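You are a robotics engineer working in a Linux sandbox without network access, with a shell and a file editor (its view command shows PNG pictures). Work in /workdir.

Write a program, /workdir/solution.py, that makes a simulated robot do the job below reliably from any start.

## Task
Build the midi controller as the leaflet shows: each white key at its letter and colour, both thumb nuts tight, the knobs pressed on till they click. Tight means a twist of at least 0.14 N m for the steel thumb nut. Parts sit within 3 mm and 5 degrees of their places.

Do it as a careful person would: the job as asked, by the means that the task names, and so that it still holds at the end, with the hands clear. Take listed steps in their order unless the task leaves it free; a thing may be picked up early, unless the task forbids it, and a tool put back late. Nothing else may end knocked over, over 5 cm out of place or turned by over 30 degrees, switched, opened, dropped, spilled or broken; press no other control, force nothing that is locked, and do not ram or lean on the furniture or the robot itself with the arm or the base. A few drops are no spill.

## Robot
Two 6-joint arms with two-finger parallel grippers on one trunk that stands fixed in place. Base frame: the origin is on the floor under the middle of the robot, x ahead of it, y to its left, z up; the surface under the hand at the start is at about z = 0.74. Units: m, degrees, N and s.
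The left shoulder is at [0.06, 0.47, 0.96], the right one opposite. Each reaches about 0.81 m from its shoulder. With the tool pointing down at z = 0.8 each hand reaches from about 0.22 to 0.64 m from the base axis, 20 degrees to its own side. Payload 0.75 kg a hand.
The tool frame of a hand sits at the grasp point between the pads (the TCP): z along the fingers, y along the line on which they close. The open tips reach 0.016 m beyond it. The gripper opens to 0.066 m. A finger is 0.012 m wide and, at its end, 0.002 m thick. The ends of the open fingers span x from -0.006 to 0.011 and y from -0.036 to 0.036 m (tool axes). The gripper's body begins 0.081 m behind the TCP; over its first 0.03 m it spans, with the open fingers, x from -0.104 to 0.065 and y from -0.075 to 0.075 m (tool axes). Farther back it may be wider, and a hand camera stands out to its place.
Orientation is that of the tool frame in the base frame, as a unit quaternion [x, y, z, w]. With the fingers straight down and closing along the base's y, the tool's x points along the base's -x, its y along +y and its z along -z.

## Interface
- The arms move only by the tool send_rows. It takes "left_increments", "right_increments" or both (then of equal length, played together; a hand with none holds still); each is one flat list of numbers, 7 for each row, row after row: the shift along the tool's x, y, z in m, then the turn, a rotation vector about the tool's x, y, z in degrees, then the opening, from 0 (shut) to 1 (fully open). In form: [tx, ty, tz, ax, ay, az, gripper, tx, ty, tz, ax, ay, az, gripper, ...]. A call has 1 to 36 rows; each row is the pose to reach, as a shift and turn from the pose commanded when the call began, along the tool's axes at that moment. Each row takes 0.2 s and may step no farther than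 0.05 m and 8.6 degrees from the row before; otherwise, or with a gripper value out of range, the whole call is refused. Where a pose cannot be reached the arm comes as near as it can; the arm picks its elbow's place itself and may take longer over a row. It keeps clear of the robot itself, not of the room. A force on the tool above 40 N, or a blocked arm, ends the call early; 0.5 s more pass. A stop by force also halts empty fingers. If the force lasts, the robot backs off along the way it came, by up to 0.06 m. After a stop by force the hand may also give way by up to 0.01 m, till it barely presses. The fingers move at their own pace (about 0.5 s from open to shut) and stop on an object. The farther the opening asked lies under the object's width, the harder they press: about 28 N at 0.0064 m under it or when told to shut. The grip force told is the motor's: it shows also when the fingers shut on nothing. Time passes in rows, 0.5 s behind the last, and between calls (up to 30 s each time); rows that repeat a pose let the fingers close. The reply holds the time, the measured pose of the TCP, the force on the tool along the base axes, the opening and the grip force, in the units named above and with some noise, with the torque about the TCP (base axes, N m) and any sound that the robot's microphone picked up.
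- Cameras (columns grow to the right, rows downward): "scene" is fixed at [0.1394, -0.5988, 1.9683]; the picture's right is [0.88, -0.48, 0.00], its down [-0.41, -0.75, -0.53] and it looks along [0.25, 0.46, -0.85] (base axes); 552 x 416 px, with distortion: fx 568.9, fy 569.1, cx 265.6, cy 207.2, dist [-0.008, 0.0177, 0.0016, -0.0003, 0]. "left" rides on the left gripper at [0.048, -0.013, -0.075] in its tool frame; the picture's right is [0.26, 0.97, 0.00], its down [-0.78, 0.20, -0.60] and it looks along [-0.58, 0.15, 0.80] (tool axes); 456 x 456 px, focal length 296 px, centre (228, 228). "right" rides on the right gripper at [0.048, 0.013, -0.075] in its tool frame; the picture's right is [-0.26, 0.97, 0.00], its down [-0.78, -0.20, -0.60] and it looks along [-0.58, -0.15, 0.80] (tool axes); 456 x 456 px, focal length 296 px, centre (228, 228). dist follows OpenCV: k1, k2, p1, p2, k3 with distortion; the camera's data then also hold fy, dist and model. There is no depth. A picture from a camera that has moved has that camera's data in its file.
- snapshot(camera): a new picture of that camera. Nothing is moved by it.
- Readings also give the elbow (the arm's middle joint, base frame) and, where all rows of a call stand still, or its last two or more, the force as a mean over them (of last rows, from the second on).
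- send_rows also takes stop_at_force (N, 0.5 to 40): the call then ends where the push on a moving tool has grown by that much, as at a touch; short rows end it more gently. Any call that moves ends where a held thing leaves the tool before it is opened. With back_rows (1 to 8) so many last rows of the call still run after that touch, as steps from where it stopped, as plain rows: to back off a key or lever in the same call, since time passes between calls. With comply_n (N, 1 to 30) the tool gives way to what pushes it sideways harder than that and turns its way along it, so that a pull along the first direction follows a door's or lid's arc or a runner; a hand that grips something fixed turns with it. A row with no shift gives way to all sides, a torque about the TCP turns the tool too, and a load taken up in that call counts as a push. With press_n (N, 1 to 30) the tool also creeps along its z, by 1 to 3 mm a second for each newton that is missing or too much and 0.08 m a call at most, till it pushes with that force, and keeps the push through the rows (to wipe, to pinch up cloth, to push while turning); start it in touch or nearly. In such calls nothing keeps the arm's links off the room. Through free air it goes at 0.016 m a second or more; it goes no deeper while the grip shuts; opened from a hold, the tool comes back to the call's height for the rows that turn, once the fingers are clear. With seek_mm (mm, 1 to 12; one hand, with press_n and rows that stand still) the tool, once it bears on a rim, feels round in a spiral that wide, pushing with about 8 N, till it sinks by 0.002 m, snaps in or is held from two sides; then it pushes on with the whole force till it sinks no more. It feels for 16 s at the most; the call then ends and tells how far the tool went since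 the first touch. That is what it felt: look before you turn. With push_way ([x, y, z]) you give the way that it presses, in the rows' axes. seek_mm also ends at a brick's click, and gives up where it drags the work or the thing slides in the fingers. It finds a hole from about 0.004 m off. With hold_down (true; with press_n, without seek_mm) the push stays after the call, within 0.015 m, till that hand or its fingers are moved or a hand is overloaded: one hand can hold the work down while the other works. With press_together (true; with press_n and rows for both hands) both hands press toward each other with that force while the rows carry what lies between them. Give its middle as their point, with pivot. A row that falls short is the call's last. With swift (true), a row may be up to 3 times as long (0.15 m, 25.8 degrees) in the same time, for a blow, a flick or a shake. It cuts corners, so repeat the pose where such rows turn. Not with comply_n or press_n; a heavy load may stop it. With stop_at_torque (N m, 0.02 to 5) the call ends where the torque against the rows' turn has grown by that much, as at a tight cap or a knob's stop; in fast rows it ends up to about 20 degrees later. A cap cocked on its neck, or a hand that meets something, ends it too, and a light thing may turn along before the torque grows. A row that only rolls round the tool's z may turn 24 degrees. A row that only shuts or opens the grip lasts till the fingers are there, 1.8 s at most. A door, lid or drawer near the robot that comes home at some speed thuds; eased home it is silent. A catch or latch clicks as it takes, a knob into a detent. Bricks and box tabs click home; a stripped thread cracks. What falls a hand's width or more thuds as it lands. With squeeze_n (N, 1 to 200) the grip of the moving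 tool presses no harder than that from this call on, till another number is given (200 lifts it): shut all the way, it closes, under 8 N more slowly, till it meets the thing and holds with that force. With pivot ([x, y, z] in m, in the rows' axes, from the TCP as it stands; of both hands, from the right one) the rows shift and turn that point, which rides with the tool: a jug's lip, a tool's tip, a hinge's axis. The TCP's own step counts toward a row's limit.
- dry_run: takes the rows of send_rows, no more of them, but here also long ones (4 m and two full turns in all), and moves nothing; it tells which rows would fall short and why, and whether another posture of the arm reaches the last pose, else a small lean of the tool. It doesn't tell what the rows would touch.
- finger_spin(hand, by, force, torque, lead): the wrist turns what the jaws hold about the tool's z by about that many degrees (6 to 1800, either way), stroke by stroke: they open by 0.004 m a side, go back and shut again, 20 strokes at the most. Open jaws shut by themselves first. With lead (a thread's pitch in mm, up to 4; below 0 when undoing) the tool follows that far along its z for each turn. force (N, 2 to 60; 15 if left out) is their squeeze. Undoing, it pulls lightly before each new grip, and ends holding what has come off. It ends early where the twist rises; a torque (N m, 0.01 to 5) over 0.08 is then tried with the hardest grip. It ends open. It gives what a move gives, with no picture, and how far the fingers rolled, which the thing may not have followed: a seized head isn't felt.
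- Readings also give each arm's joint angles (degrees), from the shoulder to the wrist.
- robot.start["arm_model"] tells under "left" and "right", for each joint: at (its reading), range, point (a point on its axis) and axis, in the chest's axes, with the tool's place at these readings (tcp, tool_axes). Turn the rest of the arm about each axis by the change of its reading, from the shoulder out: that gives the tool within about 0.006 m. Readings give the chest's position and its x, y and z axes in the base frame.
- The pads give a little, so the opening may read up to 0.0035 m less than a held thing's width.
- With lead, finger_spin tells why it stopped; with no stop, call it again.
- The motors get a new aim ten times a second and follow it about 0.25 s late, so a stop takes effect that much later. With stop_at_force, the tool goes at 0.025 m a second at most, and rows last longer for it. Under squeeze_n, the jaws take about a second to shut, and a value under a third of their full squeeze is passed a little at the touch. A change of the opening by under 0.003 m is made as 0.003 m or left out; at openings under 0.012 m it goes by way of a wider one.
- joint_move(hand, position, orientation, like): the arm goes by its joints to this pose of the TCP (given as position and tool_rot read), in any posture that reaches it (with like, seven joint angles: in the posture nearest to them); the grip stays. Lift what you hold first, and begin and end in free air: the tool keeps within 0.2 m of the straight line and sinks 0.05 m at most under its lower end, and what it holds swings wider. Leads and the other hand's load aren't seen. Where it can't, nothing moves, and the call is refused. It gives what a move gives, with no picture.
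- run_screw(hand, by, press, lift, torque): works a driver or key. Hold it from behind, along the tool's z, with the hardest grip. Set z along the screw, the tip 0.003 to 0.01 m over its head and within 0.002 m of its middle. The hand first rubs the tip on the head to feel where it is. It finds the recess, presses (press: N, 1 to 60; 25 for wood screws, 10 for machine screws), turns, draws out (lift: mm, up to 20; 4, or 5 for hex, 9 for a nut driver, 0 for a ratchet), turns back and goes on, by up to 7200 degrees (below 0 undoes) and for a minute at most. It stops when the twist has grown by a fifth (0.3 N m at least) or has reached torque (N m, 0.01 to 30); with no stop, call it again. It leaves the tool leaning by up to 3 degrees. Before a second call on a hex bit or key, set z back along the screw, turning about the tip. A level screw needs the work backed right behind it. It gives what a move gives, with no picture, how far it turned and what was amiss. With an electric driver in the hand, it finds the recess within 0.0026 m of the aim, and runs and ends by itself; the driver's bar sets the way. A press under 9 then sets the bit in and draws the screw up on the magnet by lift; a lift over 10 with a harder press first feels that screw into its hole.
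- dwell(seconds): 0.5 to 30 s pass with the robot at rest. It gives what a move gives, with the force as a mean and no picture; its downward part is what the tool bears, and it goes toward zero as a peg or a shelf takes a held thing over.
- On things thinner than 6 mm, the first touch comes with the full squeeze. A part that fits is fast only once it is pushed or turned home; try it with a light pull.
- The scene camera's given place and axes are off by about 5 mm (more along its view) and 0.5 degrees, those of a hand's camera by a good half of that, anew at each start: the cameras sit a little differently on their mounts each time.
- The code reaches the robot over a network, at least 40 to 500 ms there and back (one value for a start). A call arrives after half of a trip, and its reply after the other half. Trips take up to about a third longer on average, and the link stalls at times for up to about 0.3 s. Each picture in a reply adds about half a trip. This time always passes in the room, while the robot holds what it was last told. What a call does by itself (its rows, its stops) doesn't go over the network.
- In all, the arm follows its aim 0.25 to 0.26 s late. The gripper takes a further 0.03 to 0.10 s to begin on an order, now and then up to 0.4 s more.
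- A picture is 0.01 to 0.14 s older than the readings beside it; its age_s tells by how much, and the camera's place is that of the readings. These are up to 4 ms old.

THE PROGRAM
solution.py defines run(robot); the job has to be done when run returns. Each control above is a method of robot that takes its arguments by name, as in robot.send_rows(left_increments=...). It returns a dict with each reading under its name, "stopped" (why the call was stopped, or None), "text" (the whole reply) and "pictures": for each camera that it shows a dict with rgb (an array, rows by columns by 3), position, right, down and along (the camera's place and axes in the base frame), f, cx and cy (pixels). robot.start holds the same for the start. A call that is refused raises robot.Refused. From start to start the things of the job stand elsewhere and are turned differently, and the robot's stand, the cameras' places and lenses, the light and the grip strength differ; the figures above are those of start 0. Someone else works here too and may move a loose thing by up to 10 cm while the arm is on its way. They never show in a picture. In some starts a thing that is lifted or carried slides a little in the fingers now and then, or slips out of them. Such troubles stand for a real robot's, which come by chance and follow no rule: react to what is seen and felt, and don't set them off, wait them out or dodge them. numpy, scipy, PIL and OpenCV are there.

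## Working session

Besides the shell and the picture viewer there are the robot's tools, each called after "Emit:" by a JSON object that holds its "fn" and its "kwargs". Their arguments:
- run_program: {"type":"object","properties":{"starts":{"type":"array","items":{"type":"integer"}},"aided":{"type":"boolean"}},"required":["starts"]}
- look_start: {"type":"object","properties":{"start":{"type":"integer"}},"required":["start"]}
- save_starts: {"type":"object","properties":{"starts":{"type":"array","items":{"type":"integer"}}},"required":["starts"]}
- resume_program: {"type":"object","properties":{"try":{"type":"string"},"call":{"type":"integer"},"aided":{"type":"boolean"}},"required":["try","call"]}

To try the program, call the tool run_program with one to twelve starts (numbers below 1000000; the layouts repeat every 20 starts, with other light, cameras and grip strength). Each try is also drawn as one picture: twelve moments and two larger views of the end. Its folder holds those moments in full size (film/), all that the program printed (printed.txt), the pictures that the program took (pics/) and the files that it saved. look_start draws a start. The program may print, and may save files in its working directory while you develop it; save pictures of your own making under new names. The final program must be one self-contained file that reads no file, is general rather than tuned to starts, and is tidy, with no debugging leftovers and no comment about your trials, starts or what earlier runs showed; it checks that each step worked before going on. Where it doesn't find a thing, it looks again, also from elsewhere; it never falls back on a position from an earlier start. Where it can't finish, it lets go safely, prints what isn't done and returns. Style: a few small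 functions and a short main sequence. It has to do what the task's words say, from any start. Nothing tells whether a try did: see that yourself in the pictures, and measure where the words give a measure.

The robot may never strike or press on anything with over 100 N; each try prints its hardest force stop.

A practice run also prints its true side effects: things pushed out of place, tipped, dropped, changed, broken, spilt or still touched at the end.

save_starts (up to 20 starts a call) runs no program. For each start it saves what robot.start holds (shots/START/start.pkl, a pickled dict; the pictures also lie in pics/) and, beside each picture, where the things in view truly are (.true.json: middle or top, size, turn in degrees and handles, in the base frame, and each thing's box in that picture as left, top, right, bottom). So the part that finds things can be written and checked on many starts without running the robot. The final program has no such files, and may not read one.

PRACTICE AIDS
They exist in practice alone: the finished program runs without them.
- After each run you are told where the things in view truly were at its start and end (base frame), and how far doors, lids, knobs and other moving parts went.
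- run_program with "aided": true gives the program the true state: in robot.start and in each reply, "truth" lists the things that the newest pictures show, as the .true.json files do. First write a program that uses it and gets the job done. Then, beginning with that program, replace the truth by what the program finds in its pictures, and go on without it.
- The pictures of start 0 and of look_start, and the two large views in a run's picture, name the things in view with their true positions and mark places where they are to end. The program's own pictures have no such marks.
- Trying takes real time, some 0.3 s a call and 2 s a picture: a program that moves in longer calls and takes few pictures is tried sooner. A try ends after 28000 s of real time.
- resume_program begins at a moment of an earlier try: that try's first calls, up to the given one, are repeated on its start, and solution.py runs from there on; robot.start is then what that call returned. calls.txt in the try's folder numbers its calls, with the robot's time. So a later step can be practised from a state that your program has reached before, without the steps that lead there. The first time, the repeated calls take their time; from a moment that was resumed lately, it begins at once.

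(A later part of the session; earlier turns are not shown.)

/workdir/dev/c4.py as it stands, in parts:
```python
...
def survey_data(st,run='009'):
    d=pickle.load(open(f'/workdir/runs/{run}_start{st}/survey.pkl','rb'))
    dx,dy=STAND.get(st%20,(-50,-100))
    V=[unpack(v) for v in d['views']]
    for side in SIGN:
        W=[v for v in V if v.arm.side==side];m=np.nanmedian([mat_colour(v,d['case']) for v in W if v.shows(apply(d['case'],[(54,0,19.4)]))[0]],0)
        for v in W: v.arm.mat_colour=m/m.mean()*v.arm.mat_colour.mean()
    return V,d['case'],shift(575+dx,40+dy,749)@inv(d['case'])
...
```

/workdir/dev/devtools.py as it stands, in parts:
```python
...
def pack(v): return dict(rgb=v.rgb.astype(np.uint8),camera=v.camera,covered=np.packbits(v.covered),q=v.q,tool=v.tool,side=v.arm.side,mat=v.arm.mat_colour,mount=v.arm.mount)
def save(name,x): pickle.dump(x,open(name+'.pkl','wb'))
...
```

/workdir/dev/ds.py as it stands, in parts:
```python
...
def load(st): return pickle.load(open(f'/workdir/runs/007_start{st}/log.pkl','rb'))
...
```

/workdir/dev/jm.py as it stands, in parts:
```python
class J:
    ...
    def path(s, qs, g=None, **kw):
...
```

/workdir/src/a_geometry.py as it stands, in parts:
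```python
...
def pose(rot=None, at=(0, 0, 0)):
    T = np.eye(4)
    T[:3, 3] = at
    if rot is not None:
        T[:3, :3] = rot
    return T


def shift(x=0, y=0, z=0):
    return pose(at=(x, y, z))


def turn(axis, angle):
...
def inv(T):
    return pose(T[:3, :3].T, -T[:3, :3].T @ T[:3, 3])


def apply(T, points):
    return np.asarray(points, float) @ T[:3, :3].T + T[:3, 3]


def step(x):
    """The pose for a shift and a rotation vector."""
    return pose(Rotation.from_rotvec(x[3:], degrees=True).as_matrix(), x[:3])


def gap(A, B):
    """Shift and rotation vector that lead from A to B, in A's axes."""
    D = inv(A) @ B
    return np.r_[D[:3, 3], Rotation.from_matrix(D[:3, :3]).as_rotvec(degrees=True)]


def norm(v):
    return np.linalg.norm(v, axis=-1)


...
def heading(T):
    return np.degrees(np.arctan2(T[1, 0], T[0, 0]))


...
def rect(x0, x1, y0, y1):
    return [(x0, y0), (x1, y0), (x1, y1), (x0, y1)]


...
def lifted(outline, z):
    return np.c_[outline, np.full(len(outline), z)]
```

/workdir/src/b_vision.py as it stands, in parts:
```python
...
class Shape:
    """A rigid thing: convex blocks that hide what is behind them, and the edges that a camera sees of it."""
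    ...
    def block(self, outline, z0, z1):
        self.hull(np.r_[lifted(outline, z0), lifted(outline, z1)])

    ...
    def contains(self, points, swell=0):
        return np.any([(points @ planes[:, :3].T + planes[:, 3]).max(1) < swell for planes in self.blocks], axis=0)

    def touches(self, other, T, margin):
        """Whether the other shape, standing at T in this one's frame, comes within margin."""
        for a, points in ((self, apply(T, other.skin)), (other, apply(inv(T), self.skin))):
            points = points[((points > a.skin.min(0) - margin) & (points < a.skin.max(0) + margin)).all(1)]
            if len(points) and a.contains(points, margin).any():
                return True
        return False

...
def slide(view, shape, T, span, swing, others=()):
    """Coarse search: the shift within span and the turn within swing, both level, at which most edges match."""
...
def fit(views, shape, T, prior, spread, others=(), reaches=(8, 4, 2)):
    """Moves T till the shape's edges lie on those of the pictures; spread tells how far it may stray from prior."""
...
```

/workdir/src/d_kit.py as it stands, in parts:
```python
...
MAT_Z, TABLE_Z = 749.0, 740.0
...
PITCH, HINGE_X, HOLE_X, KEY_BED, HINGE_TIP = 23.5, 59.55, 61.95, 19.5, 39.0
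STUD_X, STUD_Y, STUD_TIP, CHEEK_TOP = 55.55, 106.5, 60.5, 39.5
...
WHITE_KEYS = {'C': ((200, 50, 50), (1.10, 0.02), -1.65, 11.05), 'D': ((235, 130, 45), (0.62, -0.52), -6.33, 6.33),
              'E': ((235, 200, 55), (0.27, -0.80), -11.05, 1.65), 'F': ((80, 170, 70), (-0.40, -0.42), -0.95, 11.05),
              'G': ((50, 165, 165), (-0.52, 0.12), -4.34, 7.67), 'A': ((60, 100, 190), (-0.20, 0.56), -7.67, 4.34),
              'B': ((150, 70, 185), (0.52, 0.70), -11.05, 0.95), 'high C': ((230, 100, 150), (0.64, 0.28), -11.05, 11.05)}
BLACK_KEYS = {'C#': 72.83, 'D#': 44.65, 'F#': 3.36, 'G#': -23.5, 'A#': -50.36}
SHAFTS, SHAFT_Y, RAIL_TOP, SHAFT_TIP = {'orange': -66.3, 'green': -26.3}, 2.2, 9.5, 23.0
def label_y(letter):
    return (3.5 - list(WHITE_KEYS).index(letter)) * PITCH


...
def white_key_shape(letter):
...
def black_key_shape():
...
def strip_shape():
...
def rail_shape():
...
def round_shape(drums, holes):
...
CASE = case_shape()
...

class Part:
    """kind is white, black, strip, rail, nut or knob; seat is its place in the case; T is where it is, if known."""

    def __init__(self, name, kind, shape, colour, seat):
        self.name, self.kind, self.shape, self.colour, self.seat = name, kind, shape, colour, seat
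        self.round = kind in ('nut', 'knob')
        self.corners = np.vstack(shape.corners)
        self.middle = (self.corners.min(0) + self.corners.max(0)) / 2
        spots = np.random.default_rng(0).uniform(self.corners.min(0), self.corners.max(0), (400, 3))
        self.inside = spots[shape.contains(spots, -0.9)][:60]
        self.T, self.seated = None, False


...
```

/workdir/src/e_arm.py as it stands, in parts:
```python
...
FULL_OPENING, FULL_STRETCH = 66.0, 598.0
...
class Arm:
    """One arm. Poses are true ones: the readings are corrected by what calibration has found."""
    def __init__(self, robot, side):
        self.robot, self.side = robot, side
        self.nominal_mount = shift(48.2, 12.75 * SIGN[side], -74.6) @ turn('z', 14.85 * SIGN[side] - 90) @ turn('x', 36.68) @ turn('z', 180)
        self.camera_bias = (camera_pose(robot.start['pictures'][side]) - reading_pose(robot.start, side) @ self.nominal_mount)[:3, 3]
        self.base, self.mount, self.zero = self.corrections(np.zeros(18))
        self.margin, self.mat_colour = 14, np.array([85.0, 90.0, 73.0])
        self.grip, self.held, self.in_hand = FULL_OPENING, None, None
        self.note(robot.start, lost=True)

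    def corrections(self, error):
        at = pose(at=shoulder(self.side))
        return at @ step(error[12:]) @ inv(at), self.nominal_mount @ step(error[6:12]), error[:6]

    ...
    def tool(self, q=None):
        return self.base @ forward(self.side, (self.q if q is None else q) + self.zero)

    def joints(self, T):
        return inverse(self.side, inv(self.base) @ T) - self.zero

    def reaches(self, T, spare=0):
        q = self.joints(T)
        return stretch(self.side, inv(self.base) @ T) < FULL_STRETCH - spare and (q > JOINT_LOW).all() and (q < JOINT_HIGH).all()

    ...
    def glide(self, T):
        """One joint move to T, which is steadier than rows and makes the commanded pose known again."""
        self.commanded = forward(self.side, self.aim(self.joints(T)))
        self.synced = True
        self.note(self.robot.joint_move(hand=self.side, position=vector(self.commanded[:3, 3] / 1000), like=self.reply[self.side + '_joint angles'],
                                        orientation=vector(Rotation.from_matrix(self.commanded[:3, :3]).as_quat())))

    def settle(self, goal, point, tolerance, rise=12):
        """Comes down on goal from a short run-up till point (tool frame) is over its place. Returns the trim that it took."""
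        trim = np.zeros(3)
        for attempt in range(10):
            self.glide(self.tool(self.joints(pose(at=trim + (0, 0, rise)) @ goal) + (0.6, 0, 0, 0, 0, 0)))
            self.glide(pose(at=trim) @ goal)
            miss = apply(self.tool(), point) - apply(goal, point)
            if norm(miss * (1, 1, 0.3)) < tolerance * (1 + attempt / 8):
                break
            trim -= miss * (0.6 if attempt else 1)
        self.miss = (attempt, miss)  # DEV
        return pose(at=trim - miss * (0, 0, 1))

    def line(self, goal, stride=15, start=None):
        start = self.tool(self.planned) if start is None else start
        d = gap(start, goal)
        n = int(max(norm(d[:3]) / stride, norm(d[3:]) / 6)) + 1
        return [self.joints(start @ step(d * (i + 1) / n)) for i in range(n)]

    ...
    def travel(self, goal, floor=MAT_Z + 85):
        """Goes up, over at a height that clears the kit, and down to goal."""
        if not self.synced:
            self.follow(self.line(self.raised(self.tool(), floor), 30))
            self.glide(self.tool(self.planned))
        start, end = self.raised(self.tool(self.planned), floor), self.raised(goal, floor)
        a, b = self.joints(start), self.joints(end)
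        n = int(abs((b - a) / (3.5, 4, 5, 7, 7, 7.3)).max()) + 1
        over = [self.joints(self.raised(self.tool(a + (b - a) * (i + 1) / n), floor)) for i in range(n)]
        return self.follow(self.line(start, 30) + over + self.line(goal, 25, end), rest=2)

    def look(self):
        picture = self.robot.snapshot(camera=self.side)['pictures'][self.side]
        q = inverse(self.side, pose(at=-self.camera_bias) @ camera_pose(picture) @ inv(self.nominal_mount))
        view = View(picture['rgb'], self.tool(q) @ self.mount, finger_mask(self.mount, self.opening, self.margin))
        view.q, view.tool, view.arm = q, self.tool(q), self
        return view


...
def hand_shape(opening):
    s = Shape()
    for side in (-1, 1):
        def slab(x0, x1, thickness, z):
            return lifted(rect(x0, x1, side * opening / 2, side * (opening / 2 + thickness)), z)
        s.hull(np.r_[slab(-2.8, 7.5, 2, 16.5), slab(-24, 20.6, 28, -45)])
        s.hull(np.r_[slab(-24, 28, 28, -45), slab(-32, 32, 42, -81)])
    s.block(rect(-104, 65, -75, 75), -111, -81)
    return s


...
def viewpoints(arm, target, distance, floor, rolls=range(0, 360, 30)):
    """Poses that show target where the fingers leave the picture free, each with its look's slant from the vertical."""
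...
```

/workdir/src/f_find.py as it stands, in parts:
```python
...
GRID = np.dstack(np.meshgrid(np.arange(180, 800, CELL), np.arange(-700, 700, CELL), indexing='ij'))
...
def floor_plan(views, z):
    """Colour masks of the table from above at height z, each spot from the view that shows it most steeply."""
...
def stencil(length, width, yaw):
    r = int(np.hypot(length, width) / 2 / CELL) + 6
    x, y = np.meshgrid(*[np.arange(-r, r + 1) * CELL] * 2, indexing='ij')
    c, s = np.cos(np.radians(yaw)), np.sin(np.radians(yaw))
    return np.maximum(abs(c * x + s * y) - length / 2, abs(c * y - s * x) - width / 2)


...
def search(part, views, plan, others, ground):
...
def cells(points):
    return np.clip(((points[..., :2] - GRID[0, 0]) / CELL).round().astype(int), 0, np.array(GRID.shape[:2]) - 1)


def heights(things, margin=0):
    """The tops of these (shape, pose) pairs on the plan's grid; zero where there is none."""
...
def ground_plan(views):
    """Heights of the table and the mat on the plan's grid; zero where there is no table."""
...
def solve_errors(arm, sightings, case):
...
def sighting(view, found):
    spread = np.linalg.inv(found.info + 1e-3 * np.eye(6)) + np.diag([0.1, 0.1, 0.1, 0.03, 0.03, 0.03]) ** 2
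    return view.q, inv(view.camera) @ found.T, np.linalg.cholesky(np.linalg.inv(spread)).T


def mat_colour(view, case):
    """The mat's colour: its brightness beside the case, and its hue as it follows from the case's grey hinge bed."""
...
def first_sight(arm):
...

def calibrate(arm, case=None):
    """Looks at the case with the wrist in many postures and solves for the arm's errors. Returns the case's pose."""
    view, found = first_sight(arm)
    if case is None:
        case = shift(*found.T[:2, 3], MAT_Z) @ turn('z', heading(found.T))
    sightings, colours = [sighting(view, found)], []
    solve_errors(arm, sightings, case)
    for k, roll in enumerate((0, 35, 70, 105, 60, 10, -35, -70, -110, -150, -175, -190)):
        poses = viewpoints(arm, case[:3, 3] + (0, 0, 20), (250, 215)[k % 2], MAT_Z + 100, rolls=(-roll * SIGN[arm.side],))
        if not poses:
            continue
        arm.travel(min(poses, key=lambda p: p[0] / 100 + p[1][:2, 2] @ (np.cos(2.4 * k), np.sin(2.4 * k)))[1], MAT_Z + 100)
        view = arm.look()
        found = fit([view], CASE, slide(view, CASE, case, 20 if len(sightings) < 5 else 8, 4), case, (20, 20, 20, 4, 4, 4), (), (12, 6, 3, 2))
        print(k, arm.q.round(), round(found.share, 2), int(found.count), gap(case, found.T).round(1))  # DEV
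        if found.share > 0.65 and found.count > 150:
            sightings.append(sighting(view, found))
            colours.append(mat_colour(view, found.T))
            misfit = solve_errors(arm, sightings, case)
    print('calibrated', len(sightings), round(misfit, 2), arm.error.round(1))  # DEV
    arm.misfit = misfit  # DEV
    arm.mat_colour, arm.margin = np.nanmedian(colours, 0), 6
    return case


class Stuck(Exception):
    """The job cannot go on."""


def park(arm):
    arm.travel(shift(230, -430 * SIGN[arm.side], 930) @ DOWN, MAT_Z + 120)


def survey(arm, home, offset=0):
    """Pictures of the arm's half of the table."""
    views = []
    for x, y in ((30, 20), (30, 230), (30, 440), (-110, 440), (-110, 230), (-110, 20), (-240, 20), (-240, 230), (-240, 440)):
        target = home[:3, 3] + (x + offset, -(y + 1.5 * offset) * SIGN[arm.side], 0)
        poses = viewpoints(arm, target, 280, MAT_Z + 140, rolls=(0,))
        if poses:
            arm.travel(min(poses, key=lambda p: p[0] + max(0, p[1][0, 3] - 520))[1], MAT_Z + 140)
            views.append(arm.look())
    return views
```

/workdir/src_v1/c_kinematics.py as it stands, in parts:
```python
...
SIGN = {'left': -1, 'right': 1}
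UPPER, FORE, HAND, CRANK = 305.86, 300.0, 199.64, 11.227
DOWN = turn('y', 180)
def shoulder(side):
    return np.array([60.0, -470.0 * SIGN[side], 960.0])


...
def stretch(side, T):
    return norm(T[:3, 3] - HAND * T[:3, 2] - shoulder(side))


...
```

```bash
cd /workdir; cp -r src src_v2; python3 - <<'E'
p='src/e_arm.py';s=open(p).read()
old=s[s.index("    def settle(self"):s.index("    def line(self")]
new='''    def settle(self, goal, points, tolerance):
        """Comes down on goal from a short run-up till these points of the tool are over their places. Returns the aim for that."""
        aim = goal
        for attempt in range(12):
            self.glide(self.tool(self.joints(shift(z=12) @ aim) + (0.6, 0, 0, 0, 0, 0)))
            self.glide(aim)
            miss = apply(self.tool(), points) - apply(goal, points)
            if norm(miss * (1, 1, 0.3)).max() < tolerance * (1 + attempt / 10):
                break
            aim = aim @ step(gap(self.tool(), goal) * (0.5 if attempt else 0.9))
        log('settle', attempt, miss.ravel())  # DEV
        return shift(z=-miss[:, 2].mean()) @ aim

'''
s=s.replace(old,new)
s=s.replace("""    s.block(rect(-104, 65, -75, 75), -111, -81)
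""","""    s.block(rect(-104, 65, -75, 75), -111, -81)
    s.block(rect(30, 68, -35, 35), -90, -73)
""")
s=s.replace("self.grip, self.held, self.in_hand = FULL_OPENING, None, None","self.grip, self.held, self.in_hand, self.parked = FULL_OPENING, None, None, False")
s=s.replace('''        """Goes up, over at a height that clears the kit, and down to goal."""
''','''        """Goes up, over at a height that clears the kit, and down to goal."""
        self.parked = False
''')
s=s.replace('''    def look(self):''','''    def park(self):
        if not self.parked:
            self.travel(shift(230, -430 * SIGN[self.side], 930) @ DOWN, MAT_Z + 120)
        self.parked = True

    def look(self):''')
open(p,'w').write(s)

p='src/f_find.py';s=open(p).read()
s=s.replace('''def park(arm):
    arm.travel(shift(230, -430 * SIGN[arm.side], 930) @ DOWN, MAT_Z + 120)


''','')
old=s[s.index("def survey(arm"):]
new='''def look_down(arm, target, distance=280, rolls=(0,)):
    """A picture of target from as straight above as the arm can get, if it can."""
    poses = viewpoints(arm, target, distance, MAT_Z + distance / 2, rolls)
    if not poses:
        return []
    arm.grip = FULL_OPENING
    arm.travel(min(poses, key=lambda p: p[0] + max(0, p[1][0, 3] - 520))[1], MAT_Z + distance / 2)
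    return [arm.look()]


def survey(arm, home, offset=0):
    """Pictures of the arm's half of the table."""
    spots = [(x, y) for x, way in ((30, 1), (-110, -1), (-240, 1)) for y in (20, 230, 440)[::way]]
    return [view for x, y in spots for view in look_down(arm, home[:3, 3] + (x + offset, -(y + 1.5 * offset) * SIGN[arm.side], 0))]


'''
s=s.replace(old,new)
old=s[s.index("def calibrate(arm"):s.index("class Stuck")]
new='''def calibrate(arm, case=None):
    """Looks at the case with the wrist in many postures and solves for the arm's errors. Returns the case's pose."""
    view, found = first_sight(arm)
    if case is None:
        case = shift(*found.T[:2, 3], MAT_Z) @ turn('z', heading(found.T))
    sightings, colours = [sighting(view, found)], []
    solve_errors(arm, sightings, case)
    for k, roll in enumerate((0, 35, 70, 105, 60, 10, -35, -70, -110, -150, -175, -190)):
        poses = viewpoints(arm, case[:3, 3] + (0, 0, 20), (250, 215)[k % 2], MAT_Z + 100, rolls=(-roll * SIGN[arm.side],))
        if not poses:
            continue
        arm.travel(min(poses, key=lambda p: p[0] / 100 + p[1][:2, 2] @ (np.cos(2.4 * k), np.sin(2.4 * k)))[1], MAT_Z + 100)
        view = arm.look()
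        found = fit([view], CASE, slide(view, CASE, case, 20 if len(sightings) < 5 else 8, 4), case, (20, 20, 20, 4, 4, 4), (), (12, 6, 3, 2))
        log(k, arm.q.round(), round(found.share, 2), int(found.count), gap(case, found.T).round(1))  # DEV
        if found.share > 0.65 and found.count > 150:
            sightings.append(sighting(view, found))
            colours.append(mat_colour(view, found.T))
            misfit = solve_errors(arm, sightings[len(sightings) > 3:], case)
    log('calibrated', len(sightings), round(misfit, 2), arm.error.round(1))  # DEV
    arm.mat_colour, arm.margin = np.nanmedian(colours, 0), 6
    return case


'''
s=s.replace(old,new)
open(p,'w').write(s)

p='src/d_kit.py';s=open(p).read()
old=s[s.index("class Part:"):]
new='''class Grip:
    """The tool in a part's frame: closing along y on width, pitched toward +x, the fingers' lowest corners at the height of tips."""

    def __init__(self, tips, width, pitch, flip, cost=0.0):
        self.T = shift(*tips) @ shift(z=5 * abs(np.sin(np.radians(pitch)))) @ turn('y', -pitch) @ turn('z', 180 * flip) @ DOWN @ shift(-2.4, 0, -16.5)
        self.width, self.cost = width, cost + (pitch / 35) ** 2
        self.pitch, self.flip, self.tips = pitch, flip, tips  # DEV


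class Part:
    """seat is the part's place in the case and T where it is now, if that is known. holes go over pins that begin entry above the
    seat, and it may be let go up to drop above it. Each of sites is a place to grip: the fingertips, the width and a cost."""

    def __init__(self, name, kind, shape, colour, seat, holes, entry, drop, sites):
        self.name, self.kind, self.shape, self.colour, self.seat = name, kind, shape, colour, seat
        self.holes, self.entry, self.drop = lifted(holes, 0), entry, drop
        self.round = kind in ('nut', 'knob')
        self.turns = [turn('z', angle) for angle in range(0, 360, 15 if self.round else 360)]
        self.grips = [Grip(tips, width, pitch, flip, cost + 0.3 * (flip == self.round))
                      for tips, width, cost in sites for pitch in range(0 if self.round else -48, 52, 6 - self.round) for flip in (0, 1)]
        self.corners = np.vstack(shape.corners)
        self.middle = (self.corners.min(0) + self.corners.max(0)) / 2
        spots = np.random.default_rng(0).uniform(self.corners.min(0), self.corners.max(0), (400, 3))
        self.inside = spots[shape.contains(spots, -0.9)][:60]
        self.T, self.seated, self.absent = None, False, []


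def white_key(letter):
    _, _, y0, y1 = WHITE_KEYS[letter]
    sites = [((x, 0, 9.5), 22.1, cost) for x, cost in ((-60, 0.4), (-48, 0.1), (-35, 0))]
    sites += [((x, (y0 + y1) / 2, 9.5), y1 - y0, cost) for x, cost in ((-12, 0.1), (15, 0.2), (45, 0.5))]
    return Part(letter + ' key', 'white', white_key_shape(letter), 'white', shift(HINGE_X - HOLE_X, label_y(letter), KEY_BED),
                [(HOLE_X, (y0 + y1) / 2), (-20, 0)], HINGE_TIP - KEY_BED, 12, sites)


def kit():
    """The parts in the leaflet's order."""
    across = turn('z', -90)
    rail = shift(STUD_X, 0, CHEEK_TOP) @ across
    parts = [Part('contact strip', 'strip', strip_shape(), 'strip', shift(-22.5, 0, 9) @ across, [(-60, 0), (60, 0)], CHEEK_TOP - 9, 4,
                  [((x, 0, 2.4), 13.6, (x / 50) ** 2) for x in range(-60, 61, 20)])]
    parts += [white_key(letter) for letter in WHITE_KEYS]
    parts += [Part(name + ' key', 'black', black_key_shape(), 'black', shift(HINGE_X - 38.9, y, KEY_BED), [(38.9, 0), (-30, 0)], HINGE_TIP - KEY_BED, 4,
                   [((x, 0, 17.5), 9.8, cost) for x, cost in ((-36, 0.3), (-20, 0.1), (-3, 0))] + [((25, 0, 5), 11.6, 0.3)])
              for name, y in BLACK_KEYS.items()]
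    parts += [Part('control rail', 'rail', rail_shape(), 'blue', rail, [(-STUD_Y, 0), (STUD_Y, 0)], STUD_TIP - CHEEK_TOP, 6,
                   [((x, 0, 2), 46, (x / 45) ** 2) for x in range(-75, 76, 15)])]
    parts += [Part(side + ' thumb nut', 'nut', round_shape([(7, 0, 5), (10, 5, 16)], (0, 16)), 'steel', rail @ shift(STUD_Y * SIGN[side], 0, RAIL_TOP),
                   [(0, 0)], STUD_TIP - CHEEK_TOP - RAIL_TOP, 4, [((0, 0, 5), 20, 0)]) for side in SIGN]
    parts += [Part(colour + ' knob', 'knob', round_shape([(9, 0, 17)], (0,)), colour, rail @ shift(x, SHAFT_Y, RAIL_TOP + 3),
                   [(0, 0)], SHAFT_TIP - RAIL_TOP - 3, 4, [((0, 0, 5), 18, 0)]) for colour, x in SHAFTS.items()]
    return parts


'''
s=s.replace(old,new)
open(p,'w').write(s)
E
cat > src/g_bench.py <<'E'
# ---------------------------------------------------------------- what is known of the table


class Bench:
    def __init__(self, robot):
        self.robot, self.arms, self.parts = robot, [Arm(robot, side) for side in SIGN], kit()
        self.case = self.home = self.ground = None
        self.bare = np.zeros(GRID.shape[:2], bool)

    def others(self, part=None):
        """The case and all parts that stand somewhere, but for this one."""
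        skip = [part] + [arm.held for arm in self.arms]
        return [(CASE, self.case)] + [(p.shape, self.case @ p.seat if p.seated else p.T)
                                      for p in self.parts if p not in skip and (p.seated or p.T is not None)]

    def clear(self, shape, T, part=None, margin=1.0):
        """Whether the shape at T keeps off the ground and off everything but part."""
        skin = apply(T, shape.skin)
        return ((skin[:, 2] > self.ground[tuple(cells(skin).T)] + margin).all()
                and not any(shape.touches(other, inv(T) @ at, margin) for other, at in self.others(part)))

    def use(self, arm):
        for other in self.arms:
            if other is not arm:
                other.park()
        return arm

    def nearest_arm(self, point):
        return self.use(min(self.arms, key=lambda arm: norm(apply(arm.base, shoulder(arm.side)) - point)))

    def map(self, views):
        """The plan of the table in these views; notes where it is bare."""
        plan = floor_plan(views, MAT_Z + 10)
        bare = np.where(self.ground == MAT_Z, plan['mat'], plan['table'] & (self.ground > 0))
        self.bare = np.where(plan['seen'], bare, self.bare)
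        return plan

    def spot(self, part, views, plan):
        found = search(part, views, plan, self.others(part), self.ground)
        log('spot', part.name, round(found.score, 2), None if found.T is None else (found.T[:3, 3], found.T[:3, 2]))  # DEV
        part.T = found.T if found.score > 0.45 else None

    def survey(self, offset=0):
        """Looks over the whole table for all the parts that are not in the case."""
        views = []
        for arm in self.arms:
            if self.home is None or arm.margin > 6:
                self.case = self.home = calibrate(self.use(arm), self.home)
            views += survey(self.use(arm), self.home, offset)
        if self.ground is None:
            self.ground = ground_plan(views)
        plan = self.map(views)
        loose = [part for part in self.parts if not part.seated]
        for part in loose:
            part.T = None
        for part in sorted(loose, key=lambda part: -np.ptp(part.corners, axis=0)[0]):
            self.spot(part, views, plan)
        save('survey%d' % offset, dict(case=self.case, views=[pack(v) for v in views]))  # DEV

    def find(self, part):
        """Looks for the part again: near where it was, then all over the table."""
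        if part.T is not None:
            last = np.r_[part.T[:2, 3], MAT_Z]
            arm = self.nearest_arm(last)
            views = look_down(arm, last + (20, 0, 0), 300) + look_down(arm, last - (60, 0, 0), 260)
            self.spot(part, views, self.map(views))
        for offset in (25, -25):
            if part.T is None:
                self.survey(offset)
        if part.T is None:
            raise Stuck(f'the {part.name} is not to be found')


# ---------------------------------------------------------------- choosing grips


def strain(stretches):
    """The cost of reaching this far."""
    return np.where(stretches < FULL_STRETCH - 4, np.maximum(stretches - 545, 0) ** 2 / 1500, np.inf)


def stance(bench, arm, part, tool, width, T, drop=0):
    """The best way to have the tool (in the part's frame) on the part at T, or up to drop over it: the cost and the part's pose."""
    tools = [T @ S @ tool for S in part.turns]
    costs = [strain(stretch(arm.side, inv(arm.base) @ U)) + 8 * U[2, 1] ** 2 + (arm.joints(U)[5] / 400) ** 2 for U in tools]
    for k in np.argsort(costs):
        if np.isfinite(costs[k]) and tools[k][2, 2] < -0.55 and arm.reaches(tools[k]):
            for z in np.arange(0, drop + 0.1, 1.0):
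                if bench.clear(hand_shape(round(width + 7)), shift(z=z) @ tools[k], part):
                    return costs[k] + 0.05 * z, shift(z=z) @ T @ part.turns[k]
    return np.inf, None


def holds(bench, part, T, drop=0):
    """The cost of each arm and grip that can hold the part at T."""
    costs = {(arm, grip): stance(bench, arm, part, grip.T, grip.width, T, drop)[0] + grip.cost / 2 for arm in bench.arms for grip in part.grips}
    return {hold: cost for hold, cost in costs.items() if np.isfinite(cost)}


def free_spots(bench, part):
    """Level poses in which the part would stand on bare, even ground with room round it."""
    taken, (length, width, _) = heights(bench.others(part), 2) > 0, np.ptp(part.corners, axis=0)
    bare = cv2.morphologyEx(bench.bare.astype(np.uint8), cv2.MORPH_CLOSE, np.ones((2, 2), np.uint8)) > 0
    if part.T is not None and abs(part.T[2, 3] - MAT_Z) < 4:
        bare |= heights([(part.shape, part.T)], 4) > 0
    spots = []
    for yaw, z in itertools.product(range(0, 1 if part.round else 360, 15), (MAT_Z, TABLE_Z)):
        room, foot = stencil(length, width + 8, yaw) < 5, stencil(0.7 * length, width, yaw) < 4
        free = cv2.erode((~taken & (bare | (bench.ground < z))).astype(np.uint8), room.astype(np.uint8), borderValue=0)
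        free &= cv2.erode((bench.ground == z).astype(np.uint8), foot.astype(np.uint8), borderValue=0)
        free &= cv2.erode((bench.ground <= z).astype(np.uint8), room.astype(np.uint8))
        spots += [shift(x, y, z) @ turn('z', yaw) for x, y in GRID[::4, ::4][free[::4, ::4] > 0]]
    return np.array(spots).reshape(-1, 4, 4)


def reach_costs(part, spots, options):
    """For each spot, what each of the options (arm and grip, with a cost of its own) would cost there, going by reach alone."""
    costs = []
    for (arm, grip), cost in options.items():
        wrists = np.array([S @ grip.T @ (0, 0, -HAND, 1) for S in part.turns])
        stretches = norm((spots[:, :3] @ wrists.T).transpose(0, 2, 1) - apply(arm.base, shoulder(arm.side))).min(1)
        costs.append(cost + strain(stretches + 6))
    return np.array(costs).T


def stopover(bench, part, stages, liking):
    """A free spot that suits one hold of each stage, and the hold of the first stage for it."""
    spots = free_spots(bench, part)
    if not len(spots) or not all(stages):
        return None
    costs = [reach_costs(part, spots, options) for options in stages]
    total = sum(c.min(1) for c in costs) + liking(spots[:, :3, 3])
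    for _ in range(40):
        k = total.argmin()
        if not np.isfinite(total[k]):
            break
        chosen = [next((hold for hold in (list(options)[i] for i in np.argsort(c[k])[:40] if np.isfinite(c[k, i]))
                        if stance(bench, hold[0], part, hold[1].T, hold[1].width + 4, spots[k])[1] is not None), None)
                  for options, c in zip(stages, costs)]
        if all(chosen):
            return *chosen[0], spots[k]
        total[(norm(spots[:, :3, 3] - spots[k, :3, 3]) < 18) & (spots[:, :3, 0] @ spots[k, :3, 0] > 0.93)] = np.inf
    return None


def plan_move(bench, part):
    """The next move on the part's way to its seat: the arm, the grip, and a spot on the table if it has to change grips there."""
    takes, puts = holds(bench, part, part.T), holds(bench, part, bench.case @ part.seat, part.drop)
    if not puts:
        raise Stuck(f'the place of the {part.name} is out of reach')
    direct = [hold for hold in takes if hold in puts]
    if direct:
        return *min(direct, key=lambda hold: takes[hold] + puts[hold]), None
    return stopover(bench, part, [takes, puts], lambda at: norm(at - bench.case[:3, 3]) / 200)


def plan_aside(bench, part):
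    """The move that takes the part out of the way, to one side of the table."""
    return stopover(bench, part, [holds(bench, part, part.T)], lambda at: abs(abs(at[:, 1]) - 370) / 40 + abs(at[:, 0] - 420) / 100)


E
cat > dev/p1.py <<'E'
from c4 import *
def log(*a): pass
class FR:
    def __init__(s):
        s.start=pickle.load(open('/workdir/shots/0/start.pkl','rb'))
def bench_for(st):
    f=f'/workdir/dev/bench{st}.pkl';b=Bench(FR());d=pickle.load(open(f'/workdir/runs/009_start{st}/survey.pkl','rb'))
    for a,e in zip(b.arms,d['err']): a.base,a.mount,a.zero=a.corrections(e)
    if not os.path.exists(f):
        V,b.case,toT=survey_data(st);b.ground=ground_plan(V);plan=b.map(V)
        for p in sorted(b.parts,key=lambda p:-np.ptp(p.corners,axis=0)[0]): b.spot(p,V,plan)
        pickle.dump((b.case,b.ground,b.bare,[p.T for p in b.parts]),open(f,'wb'))
    b.case,b.ground,b.bare,Ts=pickle.load(open(f,'rb'));b.home=b.case
    for p,T in zip(b.parts,Ts): p.T=T
    return b
import lib;lib.log=log
def vacate(b,p):
    m=heights([(p.shape,p.T)],8)>0
    if p.kind in('rail','strip'):
        m&=heights([(Bl,b.home)],1)==0
    b.bare|=m&(b.ground>0)
Bl=Shape()
for y in(-75,75): Bl.block(rect(-178,-138,y-4,y+4),0,9)
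for y in(-183,-297): Bl.block(rect(-93,-57,y-4,y+4),0,9)
def desc(m): return f"{m[0].side[0].upper()}{m[1].tips[0]}/{m[1].pitch}{'f' if m[1].flip else ''}"+('' if m[2] is None else '>(%d,%d,%d)'%(*m[2][:2,3],heading(m[2])))
if __name__=='__main__':
  for st in eval(sys.argv[1]):
    b=bench_for(st);t0=time.time();s=''
    x=np.mean([(inv(a.base)@b.case)[0,3] for a in b.arms]);pull=np.clip(x-480,0,35);b.case=b.case@shift(-pull)
    rail=b.parts[14]
    if CASE.touches(rail.shape,inv(b.case)@rail.T,5):
        b.case=b.home;m=plan_aside(b,rail);s+=' aside:'+desc(m);vacate(b,rail);rail.T=m[2];b.case=b.home@shift(-pull)
    for p in b.parts:
        s+=f' [{p.name[:3]}'
        for k in range(3):
            if p.T is None: s+=' lost';break
            try: m=plan_move(b,p)
            except Stuck: s+=' UNREACH';break
            if m is None and not rail.seated and abs(rail.T[1,3])<200:
                m=plan_aside(b,rail);s+=' rail:'+desc(m);vacate(b,rail);rail.T=m[2];m=plan_move(b,p)
            if m is None: s+=' NONE';break
            s+=' '+desc(m);vacate(b,p)
            if m[2] is None: break
            p.T=m[2]
        p.seated=True;s+=']'
    print(st,round(x),f'{time.time()-t0:.0f}s',s,flush=True)
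E
cd dev; python3 - <<'E'
p='../src/c_kinematics.py';s=open(p).read();print('DOWN' in s)
E
(python3 p1.py "[0,1,2]" > /tmp/a.txt 2>&1 &) ; python3 p1.py "[3,6,8]"; sleep 5; cat /tmp/a.txt
```

```text
True
3 537 35s  [con R0/-12f] [C k L-35/18f] [D k L-35/24f] [E k L-48/30f] [F k L-48/36f] [G k L-48/42f] [A k L-35/6f>(420,108,29) R-48/30f] [B k L-35/0f>(380,124,45) R-48/24f] [hig L15/-6f>(388,108,29) R-48/24f] [C#  R-36/36f] [D#  R-20/30f] [F#  R-20/18f] [G#  R-20/12f] [A#  R-3/12f] [con R30/-30f] [lef R0/45] [rig R0/10] [ora R0/35] [gre R0/30]
6 565 35s  aside:R-15/18f>(580,-396,0) [con R20/-30f] [C k L-35/12f] [D k L-12/24f] [E k L-48/24f] [F k L-48/30f] [G k L-48/36f] [A k L-60/36f] [B k L-12/-12f>(404,4,105) R-12/18f] [hig L-48/36>(436,-164,-59) R-35/12f] [C#  R-3/-12>(444,-28,-90) L-20/24f] [D#  R-36/42f] [F#  R-36/36f] [G#  R-36/30f] [A#  R-20/24f] [con R0/0>(556,-244,165) R45/-48f] [lef R0/10>(444,-28,0) L0/25] [rig R0/50] [ora R0/50] [gre R0/45]
8 530 29s  [con R0/-12f] [C k L-48/18f] [D k L-48/24f] [E k L-48/30f] [F k L-48/36f] [G k R-48/36f] [A k L-48/6f>(396,124,59) R-48/18] [B k L-48/6f>(396,124,59) R-48/18] [hig L-48/6f>(396,124,59) R-48/18] [C#  R-36/36f] [D#  R-20/30f] [F#  R-20/18f] [G#  R-20/12f] [A#  R-3/12f] [con R15/-24] [lef R0/45] [rig lost] [ora R0/35] [gre R0/30f]
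0 580 34s  [con R0/-6f>(524,-196,-90) R20/-42f] [C k L-48/-12f] [D k L-12/18f] [E k L-12/24f] [F k L-48/18f] [G k L-48/24f] [A k L-48/30f] [B k L-35/30f] [hig L-12/-6f>(500,188,0) L-60/36f] [C#  R-20/24f>(340,92,90) L-20/18f] [D#  R-20/24f>(340,92,90) L-20/18f] [F#  R-3/12>(372,-180,-75) L-36/36f] [G#  R-36/42f] [A#  R-36/36f] [con L0/6f>(484,212,0) L-60/36f] [lef L0/45] [rig R0/30] [ora R0/15>(420,-12,0) L0/25] [gre R0/15>(420,-12,0) L0/35]
1 516 33s  [con R20/-30f] [C k L-35/0f] [D k L-12/6f] [E k L-12/6f] [F k L-35/6f] [G k L-12/18f] [A k L-48/18f] [B k L-48/24f] [hig L-35/-6f>(468,188,0) L-48/30f] [C#  R-20/18f>(332,92,90) L-3/6f] [D#  R-20/18f>(332,92,90) L-3/12f] [F#  R-36/42f] [G#  R-36/36f] [A#  R-20/30f] [con L-30/24f] [lef L0/40] [rig R0/25] [ora R0/10>(388,-4,0) L0/15] [gre R0/50]
2 481 42s  [con R0/0f] [C k L-48/24f] [D k L-48/30f] [E k R-48/36f] [F k L-12/18f>(500,44,14) R-12/36f] [G k R-12/18f] [A k L-35/6f>(396,44,29) R-12/18f] [B k L-35/0f>(388,36,14) R-12/18f] [hig L-35/0f>(396,44,29) R-48/12f] [C#  R-20/18f] [D#  R-20/12f] [F#  R-3/6f] [G#  R-3/0f] [A#  R-3/0] [con R0/-18f] [lef R0/30] [rig NONE] [ora R0/25] [gre R0/15]
```

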